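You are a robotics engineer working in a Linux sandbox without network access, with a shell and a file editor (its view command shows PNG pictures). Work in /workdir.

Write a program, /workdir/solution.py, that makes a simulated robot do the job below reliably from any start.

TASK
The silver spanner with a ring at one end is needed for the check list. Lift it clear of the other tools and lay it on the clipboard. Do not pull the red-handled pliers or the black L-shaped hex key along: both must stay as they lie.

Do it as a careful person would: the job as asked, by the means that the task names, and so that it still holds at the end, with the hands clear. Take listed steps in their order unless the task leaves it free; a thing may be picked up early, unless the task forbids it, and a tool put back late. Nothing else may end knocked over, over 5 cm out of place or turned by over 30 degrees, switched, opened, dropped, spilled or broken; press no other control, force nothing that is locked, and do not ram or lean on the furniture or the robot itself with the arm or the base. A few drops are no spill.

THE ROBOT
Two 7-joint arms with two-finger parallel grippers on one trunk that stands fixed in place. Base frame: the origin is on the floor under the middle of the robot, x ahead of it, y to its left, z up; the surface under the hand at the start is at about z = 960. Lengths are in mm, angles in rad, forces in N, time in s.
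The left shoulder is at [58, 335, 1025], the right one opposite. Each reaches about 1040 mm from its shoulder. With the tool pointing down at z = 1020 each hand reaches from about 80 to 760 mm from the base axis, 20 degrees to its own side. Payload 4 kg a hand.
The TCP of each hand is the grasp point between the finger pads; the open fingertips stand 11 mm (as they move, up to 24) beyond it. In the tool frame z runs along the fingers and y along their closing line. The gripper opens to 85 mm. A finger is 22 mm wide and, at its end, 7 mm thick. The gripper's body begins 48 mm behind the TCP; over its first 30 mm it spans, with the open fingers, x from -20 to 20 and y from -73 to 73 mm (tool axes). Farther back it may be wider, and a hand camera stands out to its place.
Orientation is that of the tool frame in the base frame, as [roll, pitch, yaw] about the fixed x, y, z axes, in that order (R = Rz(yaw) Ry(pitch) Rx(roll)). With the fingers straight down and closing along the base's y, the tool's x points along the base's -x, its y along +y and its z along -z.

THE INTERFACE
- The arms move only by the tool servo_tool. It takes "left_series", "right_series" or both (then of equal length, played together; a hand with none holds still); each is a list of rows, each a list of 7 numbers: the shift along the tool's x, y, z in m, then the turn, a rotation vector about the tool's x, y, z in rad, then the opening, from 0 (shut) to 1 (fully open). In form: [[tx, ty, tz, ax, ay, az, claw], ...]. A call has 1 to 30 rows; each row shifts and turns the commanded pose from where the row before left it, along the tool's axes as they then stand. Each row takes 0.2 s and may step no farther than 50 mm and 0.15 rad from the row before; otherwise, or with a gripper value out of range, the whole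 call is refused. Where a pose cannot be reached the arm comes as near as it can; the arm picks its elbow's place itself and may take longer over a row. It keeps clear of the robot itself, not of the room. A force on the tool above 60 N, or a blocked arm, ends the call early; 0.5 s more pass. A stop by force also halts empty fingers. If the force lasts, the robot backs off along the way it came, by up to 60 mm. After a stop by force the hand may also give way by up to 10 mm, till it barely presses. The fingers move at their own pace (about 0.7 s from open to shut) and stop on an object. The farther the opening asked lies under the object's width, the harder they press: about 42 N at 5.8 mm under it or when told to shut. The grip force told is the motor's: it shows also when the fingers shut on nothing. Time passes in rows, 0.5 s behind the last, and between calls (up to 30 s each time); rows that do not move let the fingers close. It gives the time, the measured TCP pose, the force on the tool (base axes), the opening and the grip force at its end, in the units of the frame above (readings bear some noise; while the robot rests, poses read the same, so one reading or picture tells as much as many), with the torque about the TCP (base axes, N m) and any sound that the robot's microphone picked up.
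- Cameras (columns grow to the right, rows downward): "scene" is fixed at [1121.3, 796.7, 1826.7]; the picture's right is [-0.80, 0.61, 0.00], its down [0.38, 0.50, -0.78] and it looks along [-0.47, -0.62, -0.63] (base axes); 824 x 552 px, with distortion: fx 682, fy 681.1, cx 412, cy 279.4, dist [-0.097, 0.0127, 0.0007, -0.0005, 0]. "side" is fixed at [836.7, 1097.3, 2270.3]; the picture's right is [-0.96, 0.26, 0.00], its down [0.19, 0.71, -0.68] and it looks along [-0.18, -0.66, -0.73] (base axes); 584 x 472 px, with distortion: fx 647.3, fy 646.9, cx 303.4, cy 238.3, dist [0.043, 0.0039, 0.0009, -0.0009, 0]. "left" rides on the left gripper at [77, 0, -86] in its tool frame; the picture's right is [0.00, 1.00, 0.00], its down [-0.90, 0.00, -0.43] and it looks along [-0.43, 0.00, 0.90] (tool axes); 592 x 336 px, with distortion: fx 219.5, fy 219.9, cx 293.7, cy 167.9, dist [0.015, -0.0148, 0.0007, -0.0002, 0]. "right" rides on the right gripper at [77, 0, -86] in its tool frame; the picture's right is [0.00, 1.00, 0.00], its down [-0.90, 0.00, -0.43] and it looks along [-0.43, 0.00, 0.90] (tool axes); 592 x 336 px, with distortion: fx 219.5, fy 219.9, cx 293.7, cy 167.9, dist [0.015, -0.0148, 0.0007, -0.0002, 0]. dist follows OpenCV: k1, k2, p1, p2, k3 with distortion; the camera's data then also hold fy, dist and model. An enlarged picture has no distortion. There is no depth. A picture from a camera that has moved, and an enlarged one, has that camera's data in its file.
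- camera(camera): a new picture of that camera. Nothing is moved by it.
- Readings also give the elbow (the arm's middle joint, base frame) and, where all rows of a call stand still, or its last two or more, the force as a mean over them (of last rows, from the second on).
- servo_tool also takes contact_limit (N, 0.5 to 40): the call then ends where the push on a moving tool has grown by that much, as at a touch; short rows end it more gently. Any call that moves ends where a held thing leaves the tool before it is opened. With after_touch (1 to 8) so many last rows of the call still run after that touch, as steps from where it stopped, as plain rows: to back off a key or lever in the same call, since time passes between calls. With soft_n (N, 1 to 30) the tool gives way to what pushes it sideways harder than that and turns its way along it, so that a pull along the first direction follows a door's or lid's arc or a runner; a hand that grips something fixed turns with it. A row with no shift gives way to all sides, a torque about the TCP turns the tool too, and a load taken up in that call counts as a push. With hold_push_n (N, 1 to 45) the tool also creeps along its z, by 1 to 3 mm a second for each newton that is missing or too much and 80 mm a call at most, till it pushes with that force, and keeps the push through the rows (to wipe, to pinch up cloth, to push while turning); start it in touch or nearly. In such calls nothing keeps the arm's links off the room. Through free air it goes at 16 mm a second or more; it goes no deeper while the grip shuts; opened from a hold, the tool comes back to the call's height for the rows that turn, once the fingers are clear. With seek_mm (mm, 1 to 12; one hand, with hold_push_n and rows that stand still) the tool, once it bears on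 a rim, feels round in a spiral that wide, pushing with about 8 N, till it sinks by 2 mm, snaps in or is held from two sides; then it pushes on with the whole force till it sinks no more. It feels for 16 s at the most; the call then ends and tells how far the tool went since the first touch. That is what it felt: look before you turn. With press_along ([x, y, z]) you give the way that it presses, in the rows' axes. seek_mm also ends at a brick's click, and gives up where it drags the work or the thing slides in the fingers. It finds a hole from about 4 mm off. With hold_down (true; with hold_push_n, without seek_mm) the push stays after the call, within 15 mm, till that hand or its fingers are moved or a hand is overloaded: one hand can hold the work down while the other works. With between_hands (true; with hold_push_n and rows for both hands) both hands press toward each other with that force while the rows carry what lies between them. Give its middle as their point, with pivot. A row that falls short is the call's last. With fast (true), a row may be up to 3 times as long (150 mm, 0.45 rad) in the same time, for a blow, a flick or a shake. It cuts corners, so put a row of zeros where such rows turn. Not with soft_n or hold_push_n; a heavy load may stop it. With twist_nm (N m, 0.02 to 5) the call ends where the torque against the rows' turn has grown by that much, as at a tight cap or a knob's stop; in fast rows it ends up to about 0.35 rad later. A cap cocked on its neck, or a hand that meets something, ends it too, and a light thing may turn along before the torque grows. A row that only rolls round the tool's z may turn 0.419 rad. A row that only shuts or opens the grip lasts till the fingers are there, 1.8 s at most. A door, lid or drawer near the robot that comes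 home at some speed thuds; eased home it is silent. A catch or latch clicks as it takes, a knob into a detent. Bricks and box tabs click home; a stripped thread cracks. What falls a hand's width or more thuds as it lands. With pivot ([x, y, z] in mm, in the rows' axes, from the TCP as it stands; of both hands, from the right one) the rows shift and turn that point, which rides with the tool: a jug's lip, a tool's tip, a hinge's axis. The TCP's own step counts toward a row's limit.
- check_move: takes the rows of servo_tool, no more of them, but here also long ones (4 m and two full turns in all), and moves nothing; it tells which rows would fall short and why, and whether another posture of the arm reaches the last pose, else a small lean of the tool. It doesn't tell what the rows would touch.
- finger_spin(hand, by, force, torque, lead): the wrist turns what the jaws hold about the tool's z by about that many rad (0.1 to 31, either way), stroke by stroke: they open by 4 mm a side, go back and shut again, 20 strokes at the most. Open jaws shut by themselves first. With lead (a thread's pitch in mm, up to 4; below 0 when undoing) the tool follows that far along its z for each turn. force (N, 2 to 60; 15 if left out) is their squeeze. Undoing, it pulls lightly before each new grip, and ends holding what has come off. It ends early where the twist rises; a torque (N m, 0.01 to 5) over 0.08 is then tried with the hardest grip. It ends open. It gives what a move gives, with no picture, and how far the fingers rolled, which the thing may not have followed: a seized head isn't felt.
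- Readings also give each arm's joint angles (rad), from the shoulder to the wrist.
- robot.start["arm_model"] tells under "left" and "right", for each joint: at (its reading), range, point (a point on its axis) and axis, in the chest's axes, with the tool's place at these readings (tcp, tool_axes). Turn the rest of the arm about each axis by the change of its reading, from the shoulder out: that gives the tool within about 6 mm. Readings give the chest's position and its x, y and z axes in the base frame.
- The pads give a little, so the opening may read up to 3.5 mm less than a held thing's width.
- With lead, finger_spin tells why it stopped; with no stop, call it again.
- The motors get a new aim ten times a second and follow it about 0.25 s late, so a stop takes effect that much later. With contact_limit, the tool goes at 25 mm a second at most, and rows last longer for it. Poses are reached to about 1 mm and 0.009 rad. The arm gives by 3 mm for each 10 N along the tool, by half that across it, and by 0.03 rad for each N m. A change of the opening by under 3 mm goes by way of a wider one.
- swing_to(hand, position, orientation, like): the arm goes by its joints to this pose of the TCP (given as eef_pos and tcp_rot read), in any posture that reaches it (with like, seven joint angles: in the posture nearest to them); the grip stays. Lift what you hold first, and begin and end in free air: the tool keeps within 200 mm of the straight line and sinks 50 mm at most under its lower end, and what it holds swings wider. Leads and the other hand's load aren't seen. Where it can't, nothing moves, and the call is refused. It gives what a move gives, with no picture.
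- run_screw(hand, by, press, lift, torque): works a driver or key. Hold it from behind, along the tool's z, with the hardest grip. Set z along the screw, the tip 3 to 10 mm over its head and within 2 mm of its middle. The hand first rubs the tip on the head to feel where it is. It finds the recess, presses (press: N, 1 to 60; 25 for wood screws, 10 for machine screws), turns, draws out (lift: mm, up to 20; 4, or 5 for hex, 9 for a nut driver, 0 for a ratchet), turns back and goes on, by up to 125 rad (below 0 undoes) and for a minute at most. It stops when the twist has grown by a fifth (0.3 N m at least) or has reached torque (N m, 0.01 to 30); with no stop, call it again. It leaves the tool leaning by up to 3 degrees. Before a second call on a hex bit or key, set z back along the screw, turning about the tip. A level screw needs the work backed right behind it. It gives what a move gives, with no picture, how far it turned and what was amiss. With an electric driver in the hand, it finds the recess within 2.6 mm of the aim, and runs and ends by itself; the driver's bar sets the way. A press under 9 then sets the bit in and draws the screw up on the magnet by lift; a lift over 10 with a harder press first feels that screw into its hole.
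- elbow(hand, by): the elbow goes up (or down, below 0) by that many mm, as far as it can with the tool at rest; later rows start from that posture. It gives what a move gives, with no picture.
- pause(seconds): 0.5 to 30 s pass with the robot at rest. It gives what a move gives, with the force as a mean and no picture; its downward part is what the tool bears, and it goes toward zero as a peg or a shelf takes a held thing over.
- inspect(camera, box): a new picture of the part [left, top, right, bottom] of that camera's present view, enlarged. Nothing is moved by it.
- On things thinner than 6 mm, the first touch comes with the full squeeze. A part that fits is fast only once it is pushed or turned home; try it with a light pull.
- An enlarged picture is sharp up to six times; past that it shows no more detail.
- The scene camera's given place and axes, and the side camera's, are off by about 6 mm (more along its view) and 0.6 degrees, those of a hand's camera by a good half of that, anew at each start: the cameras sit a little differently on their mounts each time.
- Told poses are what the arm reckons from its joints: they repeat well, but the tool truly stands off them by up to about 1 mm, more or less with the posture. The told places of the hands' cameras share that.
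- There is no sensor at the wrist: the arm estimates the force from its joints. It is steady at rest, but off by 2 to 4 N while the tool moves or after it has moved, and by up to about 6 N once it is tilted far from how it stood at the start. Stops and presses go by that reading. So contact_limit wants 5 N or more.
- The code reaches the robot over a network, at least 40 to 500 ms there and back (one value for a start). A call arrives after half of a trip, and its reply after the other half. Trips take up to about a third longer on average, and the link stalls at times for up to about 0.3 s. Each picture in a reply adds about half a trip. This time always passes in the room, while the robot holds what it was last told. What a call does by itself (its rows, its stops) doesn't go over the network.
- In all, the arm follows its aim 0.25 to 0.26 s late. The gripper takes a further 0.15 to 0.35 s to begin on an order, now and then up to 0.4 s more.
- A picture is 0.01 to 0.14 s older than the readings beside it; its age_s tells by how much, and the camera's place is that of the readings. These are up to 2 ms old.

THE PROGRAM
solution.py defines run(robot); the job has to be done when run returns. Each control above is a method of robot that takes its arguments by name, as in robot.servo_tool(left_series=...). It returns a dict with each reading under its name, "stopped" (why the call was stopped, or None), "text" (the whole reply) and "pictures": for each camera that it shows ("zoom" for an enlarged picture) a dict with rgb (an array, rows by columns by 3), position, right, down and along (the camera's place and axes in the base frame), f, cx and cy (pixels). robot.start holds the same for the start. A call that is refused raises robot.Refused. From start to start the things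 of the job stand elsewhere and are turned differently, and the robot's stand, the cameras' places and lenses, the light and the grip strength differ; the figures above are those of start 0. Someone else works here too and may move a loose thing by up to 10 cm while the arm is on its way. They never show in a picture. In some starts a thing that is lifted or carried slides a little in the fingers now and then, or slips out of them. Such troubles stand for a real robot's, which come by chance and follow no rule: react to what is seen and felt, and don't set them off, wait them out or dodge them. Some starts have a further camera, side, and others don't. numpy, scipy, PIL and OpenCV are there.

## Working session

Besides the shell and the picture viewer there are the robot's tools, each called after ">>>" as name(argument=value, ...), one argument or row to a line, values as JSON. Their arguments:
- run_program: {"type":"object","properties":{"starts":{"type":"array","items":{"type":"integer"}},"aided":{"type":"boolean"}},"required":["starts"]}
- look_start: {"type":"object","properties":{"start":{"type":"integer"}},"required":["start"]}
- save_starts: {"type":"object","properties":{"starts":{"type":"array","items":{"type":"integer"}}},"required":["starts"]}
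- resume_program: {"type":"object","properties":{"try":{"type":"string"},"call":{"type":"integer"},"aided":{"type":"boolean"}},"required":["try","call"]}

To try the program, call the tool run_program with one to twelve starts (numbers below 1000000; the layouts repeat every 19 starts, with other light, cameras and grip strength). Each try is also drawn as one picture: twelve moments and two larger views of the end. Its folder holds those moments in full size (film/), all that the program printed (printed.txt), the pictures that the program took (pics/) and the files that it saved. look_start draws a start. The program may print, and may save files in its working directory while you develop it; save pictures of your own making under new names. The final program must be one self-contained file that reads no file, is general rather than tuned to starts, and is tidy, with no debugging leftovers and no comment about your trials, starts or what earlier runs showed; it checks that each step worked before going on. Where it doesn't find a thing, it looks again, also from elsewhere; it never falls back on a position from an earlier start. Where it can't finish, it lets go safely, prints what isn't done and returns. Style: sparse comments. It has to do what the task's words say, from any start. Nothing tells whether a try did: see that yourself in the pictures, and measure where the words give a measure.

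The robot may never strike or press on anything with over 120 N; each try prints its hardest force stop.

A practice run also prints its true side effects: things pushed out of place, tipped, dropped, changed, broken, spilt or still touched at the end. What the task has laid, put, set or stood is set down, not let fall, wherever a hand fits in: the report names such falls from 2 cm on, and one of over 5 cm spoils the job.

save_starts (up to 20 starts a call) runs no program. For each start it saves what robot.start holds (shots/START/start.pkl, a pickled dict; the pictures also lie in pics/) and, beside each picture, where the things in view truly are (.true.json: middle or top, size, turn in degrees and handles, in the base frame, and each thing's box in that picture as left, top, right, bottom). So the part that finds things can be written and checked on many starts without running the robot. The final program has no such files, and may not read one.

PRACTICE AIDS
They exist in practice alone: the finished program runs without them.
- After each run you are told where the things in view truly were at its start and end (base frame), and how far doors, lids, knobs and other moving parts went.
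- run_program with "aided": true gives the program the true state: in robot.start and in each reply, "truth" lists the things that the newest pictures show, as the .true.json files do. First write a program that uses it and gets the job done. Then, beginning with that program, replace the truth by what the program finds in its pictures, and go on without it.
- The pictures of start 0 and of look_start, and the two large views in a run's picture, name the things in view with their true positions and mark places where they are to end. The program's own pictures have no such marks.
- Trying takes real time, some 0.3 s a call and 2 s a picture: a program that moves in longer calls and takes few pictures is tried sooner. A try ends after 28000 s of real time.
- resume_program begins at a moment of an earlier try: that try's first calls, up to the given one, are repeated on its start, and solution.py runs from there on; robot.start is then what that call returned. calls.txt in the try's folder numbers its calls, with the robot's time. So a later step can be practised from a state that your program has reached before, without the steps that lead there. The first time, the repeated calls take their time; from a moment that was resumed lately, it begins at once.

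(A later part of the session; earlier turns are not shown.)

>>> run_program(
  starts=[129,130,131,132,133,134,135,136,138,139],
)

```text
start 129: the program ran to its end; ended at 104 s after 55 calls; force stops 0; side effects: none; picture: runs/027_start129/film.png
truly, at the start (base frame, mm): spanner middle [389.0, 21.0, 968.0], turned -135.0 degrees; clipboard middle [673.0, 211.0, 969.0], turned 169.0 degrees; pliers middle [414.0, -6.0, 972.0], turned -135.0 degrees; hex key middle [357.0, 53.0, 966.0], turned -135.0 degrees; blue carry tray middle [389.0, 21.0, 972.0], turned -135.0 degrees; green parts bin middle [575.0, -94.0, 1413.0], turned -135.0 degrees; top tool cabinet drawer middle [531.0, 176.0, 872.0], slid to 0.0 (shut 0.0, open 375.0); blue barrel cap middle [696.0, 63.0, 1369.0], turned 135.0 degrees; second tool cabinet drawer middle [531.0, 176.0, 779.0], slid to 0.0 (shut 0.0, open 375.0); blue barrel cap middle [734.0, 25.0, 1369.0], turned 135.0 degrees
truly, at the end (base frame, mm): spanner middle [660.0, 215.0, 968.0], turned -135.0 degrees; clipboard middle [673.0, 211.0, 969.0], turned 169.0 degrees; pliers middle [414.0, -6.0, 972.0], turned -135.0 degrees; hex key middle [357.0, 53.0, 966.0], turned -135.0 degrees; blue carry tray middle [389.0, 21.0, 972.0], turned -135.0 degrees; top tool cabinet drawer middle [531.0, 176.0, 872.0], slid to 0.0 (shut 0.0, open 375.0); blue barrel cap middle [696.0, 63.0, 1369.0], turned 135.0 degrees; second tool cabinet drawer middle [531.0, 176.0, 779.0], slid to 0.0 (shut 0.0, open 375.0)
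truly, parts that move: top tool cabinet drawer slides from 0 (shut) to 375 (open) mm: 0 at the start, 0 to 0 on the way, 0 at the end; second tool cabinet drawer slides from 0 (shut) to 375 (open) mm: 0 at the start, 0 to 0 on the way, 0 at the end; third tool cabinet drawer slides from 0 (shut) to 375 (open) mm: 0 at the start, 0 to 0 on the way, 0 at the end; fourth tool cabinet drawer slides from 0 (shut) to 375 (open) mm: 0 at the start, 0 to 0 on the way, 0 at the end
The spanner lies on the clipboard.

start 130: the program ran to its end; ended at 152 s after 80 calls; force stops 0; side effects: none; picture: runs/027_start130/film.png
truly, at the start (base frame, mm): spanner middle [485.0, 10.0, 968.0], turned -135.0 degrees; clipboard middle [670.0, 249.0, 969.0], turned -140.0 degrees; pliers middle [511.0, -17.0, 972.0], turned -135.0 degrees; hex key middle [453.0, 42.0, 966.0], turned -135.0 degrees; blue carry tray middle [485.0, 10.0, 972.0], turned -135.0 degrees; green parts bin middle [575.0, -94.0, 1413.0], turned -135.0 degrees; top tool cabinet drawer middle [531.0, 176.0, 872.0], slid to 0.0 (shut 0.0, open 375.0)
truly, at the end (base frame, mm): spanner middle [679.0, 249.0, 968.0], turned -119.0 degrees; clipboard middle [670.0, 249.0, 969.0], turned -140.0 degrees; pliers middle [511.0, -17.0, 972.0], turned -135.0 degrees; hex key middle [453.0, 42.0, 966.0], turned -135.0 degrees; blue carry tray middle [485.0, 10.0, 972.0], turned -135.0 degrees; top tool cabinet drawer middle [531.0, 176.0, 872.0], slid to 0.0 (shut 0.0, open 375.0); green parts bin middle [575.0, -94.0, 1413.0], turned -135.0 degrees; second tool cabinet drawer middle [531.0, 176.0, 779.0], slid to 0.0 (shut 0.0, open 375.0)
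truly, parts that move: top tool cabinet drawer slides from 0 (shut) to 375 (open) mm: 0 at the start, 0 to 0 on the way, 0 at the end; second tool cabinet drawer slides from 0 (shut) to 375 (open) mm: 0 at the start, 0 to 0 on the way, 0 at the end; third tool cabinet drawer slides from 0 (shut) to 375 (open) mm: 0 at the start, 0 to 0 on the way, 0 at the end; fourth tool cabinet drawer slides from 0 (shut) to 375 (open) mm: 0 at the start, 0 to 0 on the way, 0 at the end
Trying again: the spanner slipped out of the fingers.
The spanner lies on the clipboard.

start 131: the program ran to its end; ended at 102 s after 56 calls; force stops 0; side effects: none; picture: runs/027_start131/film.png
truly, at the start (base frame, mm): spanner middle [401.0, 165.0, 968.0], turned -135.0 degrees; clipboard middle [734.0, 263.0, 969.0], turned -141.0 degrees; pliers middle [426.0, 138.0, 972.0], turned -135.0 degrees; hex key middle [369.0, 197.0, 966.0], turned -135.0 degrees; blue carry tray middle [401.0, 165.0, 972.0], turned -135.0 degrees; green parts bin middle [575.0, -23.0, 1413.0], turned -135.0 degrees; top tool cabinet drawer middle [531.0, 247.0, 872.0], slid to 0.0 (shut 0.0, open 375.0); second tool cabinet drawer middle [531.0, 247.0, 779.0], slid to 0.0 (shut 0.0, open 375.0); blue barrel cap middle [696.0, 134.0, 1369.0], turned 135.0 degrees; blue barrel cap middle [734.0, 96.0, 1369.0], turned 135.0 degrees
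truly, at the end (base frame, mm): spanner middle [722.0, 276.0, 968.0], turned -105.0 degrees; clipboard middle [734.0, 263.0, 969.0], turned -141.0 degrees; pliers middle [426.0, 138.0, 972.0], turned -135.0 degrees; hex key middle [369.0, 197.0, 966.0], turned -135.0 degrees; blue carry tray middle [401.0, 165.0, 972.0], turned -135.0 degrees; top tool cabinet drawer middle [531.0, 247.0, 872.0], slid to 0.0 (shut 0.0, open 375.0); second tool cabinet drawer middle [531.0, 247.0, 779.0], slid to 0.0 (shut 0.0, open 375.0)
truly, parts that move: top tool cabinet drawer slides from 0 (shut) to 375 (open) mm: 0 at the start, 0 to 0 on the way, 0 at the end; second tool cabinet drawer slides from 0 (shut) to 375 (open) mm: 0 at the start, 0 to 0 on the way, 0 at the end
The spanner lies on the clipboard.

start 132: the program ran to its end; ended at 101 s after 57 calls; force stops 0; side effects: none; picture: runs/027_start132/film.png
truly, at the start (base frame, mm): spanner middle [376.0, 8.0, 968.0], turned -135.0 degrees; clipboard middle [689.0, 232.0, 969.0], turned 135.0 degrees; pliers middle [402.0, -18.0, 972.0], turned -135.0 degrees; hex key middle [344.0, 40.0, 966.0], turned -135.0 degrees; blue carry tray middle [376.0, 8.0, 972.0], turned -135.0 degrees; push-in hose coupling middle [538.0, -97.0, 1368.0], turned 130.0 degrees; push-in hose coupling middle [558.0, -77.0, 1368.0], turned 137.0 degrees; push-in hose coupling middle [575.0, -134.0, 1368.0], turned 130.0 degrees; green parts bin middle [575.0, -94.0, 1413.0], turned -135.0 degrees; blue barrel cap middle [696.0, 63.0, 1369.0], turned 135.0 degrees; top tool cabinet drawer middle [531.0, 176.0, 872.0], slid to 0.0 (shut 0.0, open 375.0); blue barrel cap middle [734.0, 25.0, 1369.0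], turned 135.0 degrees; blue barrel cap middle [727.0, 98.0, 1369.0], turned 135.0 degrees; black parts bin middle [730.0, 62.0, 1413.0], turned -135.0 degrees; blue barrel cap middle [768.0, 56.0, 1369.0], turned 135.0 degrees
truly, at the end (base frame, mm): spanner middle [689.0, 234.0, 968.0], turned -150.0 degrees; clipboard middle [689.0, 232.0, 969.0], turned 135.0 degrees; pliers middle [402.0, -18.0, 972.0], turned -135.0 degrees; hex key middle [344.0, 40.0, 966.0], turned -135.0 degrees; blue carry tray middle [376.0, 8.0, 972.0], turned -135.0 degrees; top tool cabinet drawer middle [531.0, 176.0, 872.0], slid to 0.0 (shut 0.0, open 375.0); push-in hose coupling middle [538.0, -97.0, 1368.0], turned 130.0 degrees; push-in hose coupling middle [558.0, -77.0, 1368.0], turned 137.0 degrees; push-in hose coupling middle [575.0, -134.0, 1368.0], turned 130.0 degrees; green parts bin middle [575.0, -94.0, 1413.0], turned -135.0 degrees
truly, parts that move: top tool cabinet drawer slides from 0 (shut) to 375 (open) mm: 0 at the start, 0 to 0 on the way, 0 at the end; second tool cabinet drawer slides from 0 (shut) to 375 (open) mm: 0 at the start, 0 to 0 on the way, 0 at the end; third tool cabinet drawer slides from 0 (shut) to 375 (open) mm: 0 at the start, 0 to 0 on the way, 0 at the end; fourth tool cabinet drawer slides from 0 (shut) to 375 (open) mm: 0 at the start, 0 to 0 on the way, 0 at the end
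The spanner lies on the clipboard.

start 133: the program ran to its end; ended at 101 s after 56 calls; force stops 0; side effects: none; picture: runs/027_start133/film.png
truly, at the start (base frame, mm): spanner middle [473.0, 22.0, 968.0], turned -135.0 degrees; clipboard middle [675.0, 154.0, 969.0], turned -133.0 degrees; pliers middle [499.0, -5.0, 972.0], turned -135.0 degrees; hex key middle [441.0, 54.0, 966.0], turned -135.0 degrees; blue carry tray middle [473.0, 22.0, 972.0], turned -135.0 degrees; top tool cabinet drawer middle [531.0, 176.0, 872.0], slid to 0.0 (shut 0.0, open 375.0); green parts bin middle [575.0, -94.0, 1413.0], turned -135.0 degrees; second tool cabinet drawer middle [531.0, 176.0, 779.0], slid to 0.0 (shut 0.0, open 375.0); blue barrel cap middle [696.0, 63.0, 1369.0], turned 135.0 degrees; blue barrel cap middle [734.0, 25.0, 1369.0], turned 135.0 degrees; black parts bin middle [730.0, 62.0, 1413.0], turned -135.0 degrees
truly, at the end (base frame, mm): spanner middle [673.0, 153.0, 968.0], turned -104.0 degrees; clipboard middle [675.0, 154.0, 969.0], turned -133.0 degrees; pliers middle [498.0, -5.0, 972.0], turned -135.0 degrees; hex key middle [441.0, 54.0, 966.0], turned -135.0 degrees; blue carry tray middle [473.0, 22.0, 972.0], turned -135.0 degrees; top tool cabinet drawer middle [531.0, 176.0, 872.0], slid to 0.0 (shut 0.0, open 375.0); blue barrel cap middle [696.0, 63.0, 1369.0], turned 135.0 degrees; second tool cabinet drawer middle [531.0, 176.0, 779.0], slid to 0.0 (shut 0.0, open 375.0); green parts bin middle [575.0, -94.0, 1413.0], turned -135.0 degrees; blue barrel cap middle [734.0, 25.0, 1369.0], turned 135.0 degrees; black parts bin middle [730.0, 62.0, 1413.0], turned -135.0 degrees
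truly, parts that move: top tool cabinet drawer slides from 0 (shut) to 375 (open) mm: 0 at the start, 0 to 0 on the way, 0 at the end; second tool cabinet drawer slides from 0 (shut) to 375 (open) mm: 0 at the start, 0 to 0 on the way, 0 at the end; third tool cabinet drawer slides from 0 (shut) to 375 (open) mm: 0 at the start, 0 to 0 on the way, 0 at the end; fourth tool cabinet drawer slides from 0 (shut) to 375 (open) mm: 0 at the start, 0 to 0 on the way, 0 at the end
The spanner lies on the clipboard.

start 134: the program ran to its end; ended at 109 s after 55 calls; force stops 0; side effects: none; picture: runs/027_start134/film.png
truly, at the start (base frame, mm): spanner middle [465.0, 30.0, 968.0], turned -135.0 degrees; clipboard middle [668.0, 240.0, 969.0], turned -139.0 degrees; pliers middle [491.0, 3.0, 972.0], turned -135.0 degrees; hex key middle [433.0, 62.0, 966.0], turned -135.0 degrees; blue carry tray middle [466.0, 30.0, 972.0], turned -135.0 degrees; green parts bin middle [575.0, -94.0, 1413.0], turned -135.0 degrees; blue barrel cap middle [696.0, 63.0, 1369.0], turned 135.0 degrees; top tool cabinet drawer middle [531.0, 176.0, 872.0], slid to 0.0 (shut 0.0, open 375.0); black parts bin middle [730.0, 62.0, 1413.0], turned -135.0 degrees
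truly, at the end (base frame, mm): spanner middle [669.0, 239.0, 968.0], turned -150.0 degrees; clipboard middle [668.0, 240.0, 969.0], turned -139.0 degrees; pliers middle [491.0, 3.0, 972.0], turned -135.0 degrees; hex key middle [433.0, 62.0, 966.0], turned -135.0 degrees; blue carry tray middle [466.0, 30.0, 972.0], turned -135.0 degrees; top tool cabinet drawer middle [531.0, 176.0, 872.0], slid to 0.0 (shut 0.0, open 375.0); green parts bin middle [575.0, -94.0, 1413.0], turned -135.0 degrees; second tool cabinet drawer middle [531.0, 176.0, 779.0], slid to 0.0 (shut 0.0, open 375.0)
truly, parts that move: top tool cabinet drawer slides from 0 (shut) to 375 (open) mm: 0 at the start, 0 to 0 on the way, 0 at the end; second tool cabinet drawer slides from 0 (shut) to 375 (open) mm: 0 at the start, 0 to 0 on the way, 0 at the end; third tool cabinet drawer slides from 0 (shut) to 375 (open) mm: 0 at the start, 0 to 0 on the way, 0 at the end; fourth tool cabinet drawer slides from 0 (shut) to 375 (open) mm: 0 at the start, 0 to 0 on the way, 0 at the end
The spanner lies on the clipboard.

start 135: the program ran to its end; ended at 88 s after 54 calls; force stops 0; side effects: none; picture: runs/027_start135/film.png
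truly, at the start (base frame, mm): spanner middle [487.0, 8.0, 968.0], turned -135.0 degrees; clipboard middle [734.0, 235.0, 969.0], turned 34.0 degrees; pliers middle [513.0, -19.0, 972.0], turned -135.0 degrees; hex key middle [455.0, 40.0, 966.0], turned -135.0 degrees; top tool cabinet drawer middle [531.0, 176.0, 872.0], slid to 0.0 (shut 0.0, open 375.0); blue carry tray middle [488.0, 8.0, 972.0], turned -135.0 degrees; second tool cabinet drawer middle [531.0, 176.0, 779.0], slid to 0.0 (shut 0.0, open 375.0); blue barrel cap middle [696.0, 63.0, 1369.0], turned 135.0 degrees; push-in hose coupling middle [578.0, -57.0, 1368.0], turned 122.0 degrees; push-in hose coupling middle [558.0, -77.0, 1368.0], turned 137.0 degrees; blue barrel cap middle [727.0, 98.0, 1369.0], turned 135.0 degrees; push-in hose coupling middle [538.0, -97.0, 1368.0], turned 130.0 degrees
truly, at the end (base frame, mm): spanner middle [742.0, 233.0, 968.0], turned -90.0 degrees; clipboard middle [734.0, 235.0, 969.0], turned 33.0 degrees; pliers middle [513.0, -19.0, 972.0], turned -135.0 degrees; hex key middle [455.0, 40.0, 966.0], turned -135.0 degrees; blue carry tray middle [488.0, 8.0, 972.0], turned -135.0 degrees; top tool cabinet drawer middle [531.0, 176.0, 872.0], slid to 0.0 (shut 0.0, open 375.0); push-in hose coupling middle [578.0, -57.0, 1368.0], turned 122.0 degrees; blue barrel cap middle [696.0, 63.0, 1369.0], turned 135.0 degrees; second tool cabinet drawer middle [531.0, 176.0, 779.0], slid to 0.0 (shut 0.0, open 375.0); push-in hose coupling middle [558.0, -77.0, 1368.0], turned 137.0 degrees; blue barrel cap middle [727.0, 98.0, 1369.0], turned 135.0 degrees; push-in hose coupling middle [538.0, -97.0, 1368.0], turned 130.0 degrees
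truly, parts that move: top tool cabinet drawer slides from 0 (shut) to 375 (open) mm: 0 at the start, 0 to 0 on the way, 0 at the end; second tool cabinet drawer slides from 0 (shut) to 375 (open) mm: 0 at the start, 0 to 0 on the way, 0 at the end; third tool cabinet drawer slides from 0 (shut) to 375 (open) mm: 0 at the start, 0 to 0 on the way, 0 at the end; fourth tool cabinet drawer slides from 0 (shut) to 375 (open) mm: 0 at the start, 0 to 0 on the way, 0 at the end
The spanner lies on the clipboard.

start 136: the program ran to its end; ended at 93 s after 57 calls; force stops 0; side effects: none; picture: runs/027_start136/film.png
truly, at the start (base frame, mm): spanner middle [411.0, 84.0, 968.0], turned -135.0 degrees; clipboard middle [665.0, 254.0, 969.0], turned 135.0 degrees; pliers middle [436.0, 57.0, 972.0], turned -135.0 degrees; hex key middle [379.0, 116.0, 966.0], turned -135.0 degrees; blue carry tray middle [411.0, 84.0, 972.0], turned -135.0 degrees; push-in hose coupling middle [575.0, -134.0, 1368.0], turned 130.0 degrees; green parts bin middle [575.0, -94.0, 1413.0], turned -135.0 degrees; top tool cabinet drawer middle [531.0, 176.0, 872.0], slid to 0.0 (shut 0.0, open 375.0); blue barrel cap middle [734.0, 25.0, 1369.0], turned 135.0 degrees
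truly, at the end (base frame, mm): spanner middle [667.0, 252.0, 968.0], turned -135.0 degrees; clipboard middle [665.0, 254.0, 969.0], turned 135.0 degrees; pliers middle [436.0, 57.0, 972.0], turned -135.0 degrees; hex key middle [379.0, 116.0, 966.0], turned -135.0 degrees; blue carry tray middle [411.0, 84.0, 972.0], turned -135.0 degrees; top tool cabinet drawer middle [531.0, 176.0, 872.0], slid to 0.0 (shut 0.0, open 375.0); push-in hose coupling middle [575.0, -134.0, 1368.0], turned 130.0 degrees; green parts bin middle [575.0, -94.0, 1413.0], turned -135.0 degrees
truly, parts that move: top tool cabinet drawer slides from 0 (shut) to 375 (open) mm: 0 at the start, 0 to 0 on the way, 0 at the end; second tool cabinet drawer slides from 0 (shut) to 375 (open) mm: 0 at the start, 0 to 0 on the way, 0 at the end; third tool cabinet drawer slides from 0 (shut) to 375 (open) mm: 0 at the start, 0 to 0 on the way, 0 at the end; fourth tool cabinet drawer slides from 0 (shut) to 375 (open) mm: 0 at the start, 0 to 0 on the way, 0 at the end
The spanner lies on the clipboard.

start 138: the program ran to its end; ended at 95 s after 56 calls; force stops 0; side effects: none; picture: runs/027_start138/film.png
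truly, at the start (base frame, mm): spanner middle [457.0, 160.0, 968.0], turned -135.0 degrees; clipboard middle [733.0, 316.0, 969.0], turned 6.0 degrees; pliers middle [482.0, 133.0, 972.0], turned -135.0 degrees; hex key middle [425.0, 192.0, 966.0], turned -135.0 degrees; blue carry tray middle [457.0, 160.0, 972.0], turned -135.0 degrees; green parts bin middle [646.0, 47.0, 1413.0], turned -135.0 degrees; top tool cabinet drawer middle [602.0, 317.0, 872.0], slid to 0.0 (shut 0.0, open 375.0)
truly, at the end (base frame, mm): spanner middle [719.0, 307.0, 968.0], turned -105.0 degrees; clipboard middle [733.0, 316.0, 969.0], turned 6.0 degrees; pliers middle [482.0, 133.0, 972.0], turned -135.0 degrees; hex key middle [425.0, 192.0, 966.0], turned -135.0 degrees; blue carry tray middle [457.0, 160.0, 972.0], turned -135.0 degrees; top tool cabinet drawer middle [602.0, 317.0, 872.0], slid to 0.0 (shut 0.0, open 375.0)
truly, parts that move: top tool cabinet drawer slides from 0 (shut) to 375 (open) mm: 0 at the start, 0 to 0 on the way, 0 at the end; second tool cabinet drawer slides from 0 (shut) to 375 (open) mm: 0 at the start, 0 to 0 on the way, 0 at the end; third tool cabinet drawer slides from 0 (shut) to 375 (open) mm: 0 at the start, 0 to 0 on the way, 0 at the end; fourth tool cabinet drawer slides from 0 (shut) to 375 (open) mm: 0 at the start, 0 to 0 on the way, 0 at the end
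The spanner lies on the clipboard.

start 139: the program ran to its end; ended at 180 s after 114 calls; force stops 0; side effects: none; picture: runs/027_start139/film.png
truly, at the start (base frame, mm): spanner middle [376.0, 8.0, 968.0], turned -135.0 degrees; clipboard middle [653.0, 182.0, 969.0], turned -35.0 degrees; pliers middle [402.0, -18.0, 972.0], turned -135.0 degrees; hex key middle [344.0, 40.0, 966.0], turned -135.0 degrees; blue carry tray middle [376.0, 8.0, 972.0], turned -135.0 degrees; green parts bin middle [575.0, -94.0, 1413.0], turned -135.0 degrees; top tool cabinet drawer middle [531.0, 176.0, 872.0], slid to 0.0 (shut 0.0, open 375.0)
truly, at the end (base frame, mm): spanner middle [651.0, 182.0, 968.0], turned -106.0 degrees; clipboard middle [653.0, 182.0, 969.0], turned -35.0 degrees; pliers middle [402.0, -18.0, 972.0], turned -135.0 degrees; hex key middle [344.0, 40.0, 966.0], turned -135.0 degrees; blue carry tray middle [376.0, 8.0, 972.0], turned -135.0 degrees; top tool cabinet drawer middle [531.0, 176.0, 872.0], slid to 0.0 (shut 0.0, open 375.0); green parts bin middle [575.0, -94.0, 1413.0], turned -135.0 degrees; second tool cabinet drawer middle [531.0, 176.0, 779.0], slid to 0.0 (shut 0.0, open 375.0)
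truly, parts that move: top tool cabinet drawer slides from 0 (shut) to 375 (open) mm: 0 at the start, 0 to 0 on the way, 0 at the end; second tool cabinet drawer slides from 0 (shut) to 375 (open) mm: 0 at the start, 0 to 0 on the way, 0 at the end; third tool cabinet drawer slides from 0 (shut) to 375 (open) mm: 0 at the start, 0 to 0 on the way, 0 at the end; fourth tool cabinet drawer slides from 0 (shut) to 375 (open) mm: 0 at the start, 0 to 0 on the way, 0 at the end
Trying again: stopped in row 13 (left hand): the held thing left the tool; the commanded pose is now the measured one.
Trying again: stopped in row 22 (left hand): the held thing left the tool; the commanded pose is now the measured one.
The spanner lies on the clipboard.
```

```bash
cd /workdir && md5sum solution.py dev/final_v3.py && wc -l solution.py && python3 -m py_compile solution.py && echo ok && ls runs | tail -22 && grep -n "open(\|#" solution.py | head -60
```

```text
96c2dfce022c781cbfa55754da61b7c7  solution.py
96c2dfce022c781cbfa55754da61b7c7  dev/final_v3.py
911 solution.py
ok
025_start103
025_start118
026_start120
026_start121
026_start122
026_start123
026_start124
026_start125
026_start126
026_start127
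026_start128
026_start137
027_start129
027_start130
027_start131
027_start132
027_start133
027_start134
027_start135
027_start136
027_start138
027_start139
12:# Furniture and things, in mm. The cabinet's frame has x along its top and y toward its front.
17:FLOOR = TABLE + 3.5  # top of the tray's floor, and of the sheet
23:# Hand, in mm. The nearly shut fingers end TIP beyond the TCP.
32:TOUCH = 6.0  # N
84:# ---------------------------------------------------------------- vision
291:    # The tray's edges look like the cabinet's rim, so having the tray inside counts too.
359:    # Tools alongside matter less where the shank is propped up above them.
389:# ---------------------------------------------------------------- motion
390:# A pose is [x, y, z, yaw, roll, lean] of the middle of the fingertips. The camera stands out
391:# toward yaw; the hand rolls about that level line and leans away from the camera.
563:# ---------------------------------------------------------------- the job
590:        self.held = None  # the spanner's frame, seen from the fingertips
591:        self.source = None  # the pose at which it was gripped
709:            # It still lies flat in the tray, so the excess is the camera's own error.
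780:                arm.rise(0.9)  # fingers that bear on the tray would drag it as they shut
827:                # Leaving along its own length, the spanner never hangs over the other tools.
```

View /workdir/runs/027_start139/film.png

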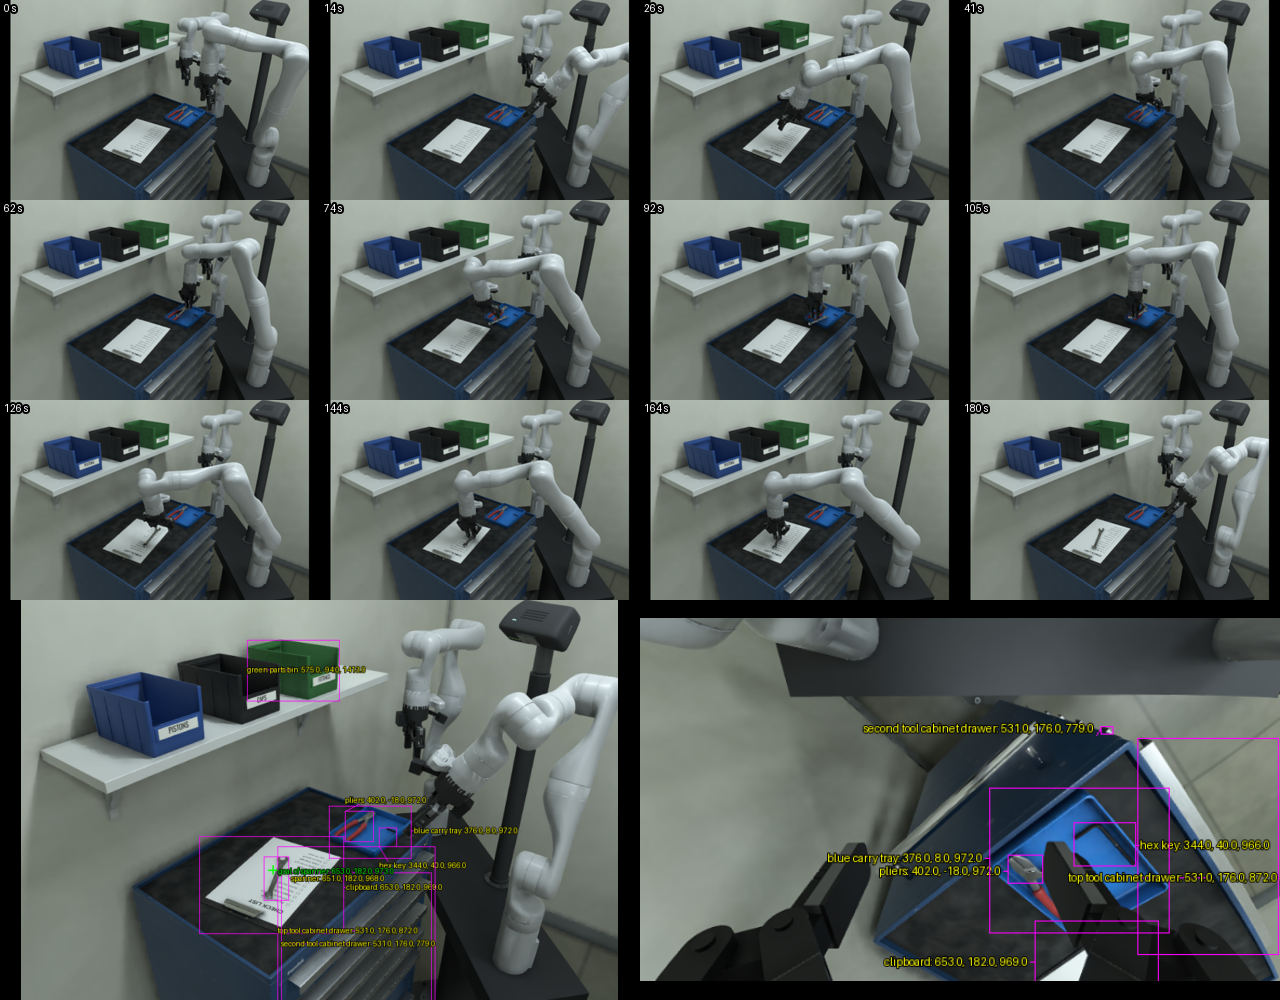

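View /workdir/runs/026_start137/film.png

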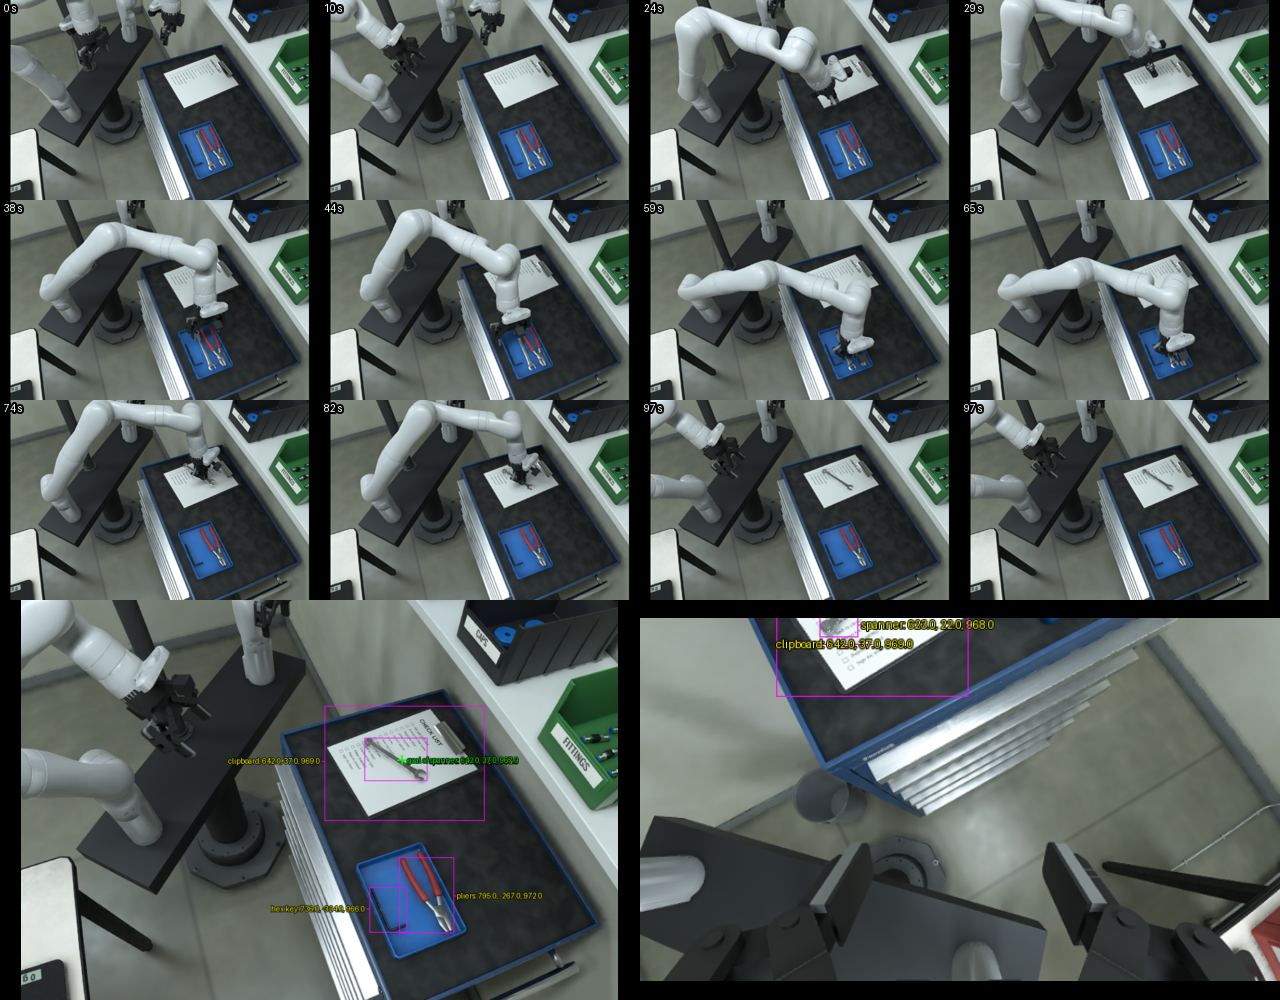

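```bash
cd /workdir && for s in 027_start139 027_start130; do echo "== $s"; ls runs/$s; cat runs/$s/printed.txt; grep -n -i "left the\|slip\|thud\|sound" runs/$s/calls.txt | head; done; echo; for d in runs/026_* runs/027_*; do echo "$d: $(tr '\n' '|' < $d/printed.txt | cut -c1-260)"; done
```

```text
== 027_start139
calls.txt
film
film.png
pics
printed.txt
solution.py
Trying again: stopped in row 13 (left hand): the held thing left the tool; the commanded pose is now the measured one.
Trying again: stopped in row 22 (left hand): the held thing left the tool; the commanded pose is now the measured one.
The spanner lies on the clipboard.
== 027_start130
calls.txt
film
film.png
pics
printed.txt
solution.py
Trying again: the spanner slipped out of the fingers.
The spanner lies on the clipboard.

runs/026_start120: The spanner lies on the clipboard.|
runs/026_start121: The spanner lies on the clipboard.|
runs/026_start122: The spanner lies on the clipboard.|
runs/026_start123: The spanner lies on the clipboard.|
runs/026_start124: The spanner lies on the clipboard.|
runs/026_start125: The spanner lies on the clipboard.|
runs/026_start126: The spanner lies on the clipboard.|
runs/026_start127: The spanner lies on the clipboard.|
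runs/026_start128: The spanner lies on the clipboard.|
runs/026_start137: The spanner lies on the clipboard.|
runs/027_start129: The spanner lies on the clipboard.|
runs/027_start130: Trying again: the spanner slipped out of the fingers.|The spanner lies on the clipboard.|
runs/027_start131: The spanner lies on the clipboard.|
runs/027_start132: The spanner lies on the clipboard.|
runs/027_start133: The spanner lies on the clipboard.|
runs/027_start134: The spanner lies on the clipboard.|
runs/027_start135: The spanner lies on the clipboard.|
runs/027_start136: The spanner lies on the clipboard.|
runs/027_start138: The spanner lies on the clipboard.|
runs/027_start139: Trying again: stopped in row 13 (left hand): the held thing left the tool; the commanded pose is now the measured one.|Trying again: stopped in row 22 (left hand): the held thing left the tool; the commanded pose is now the measured one.|The spanner lies on th
```

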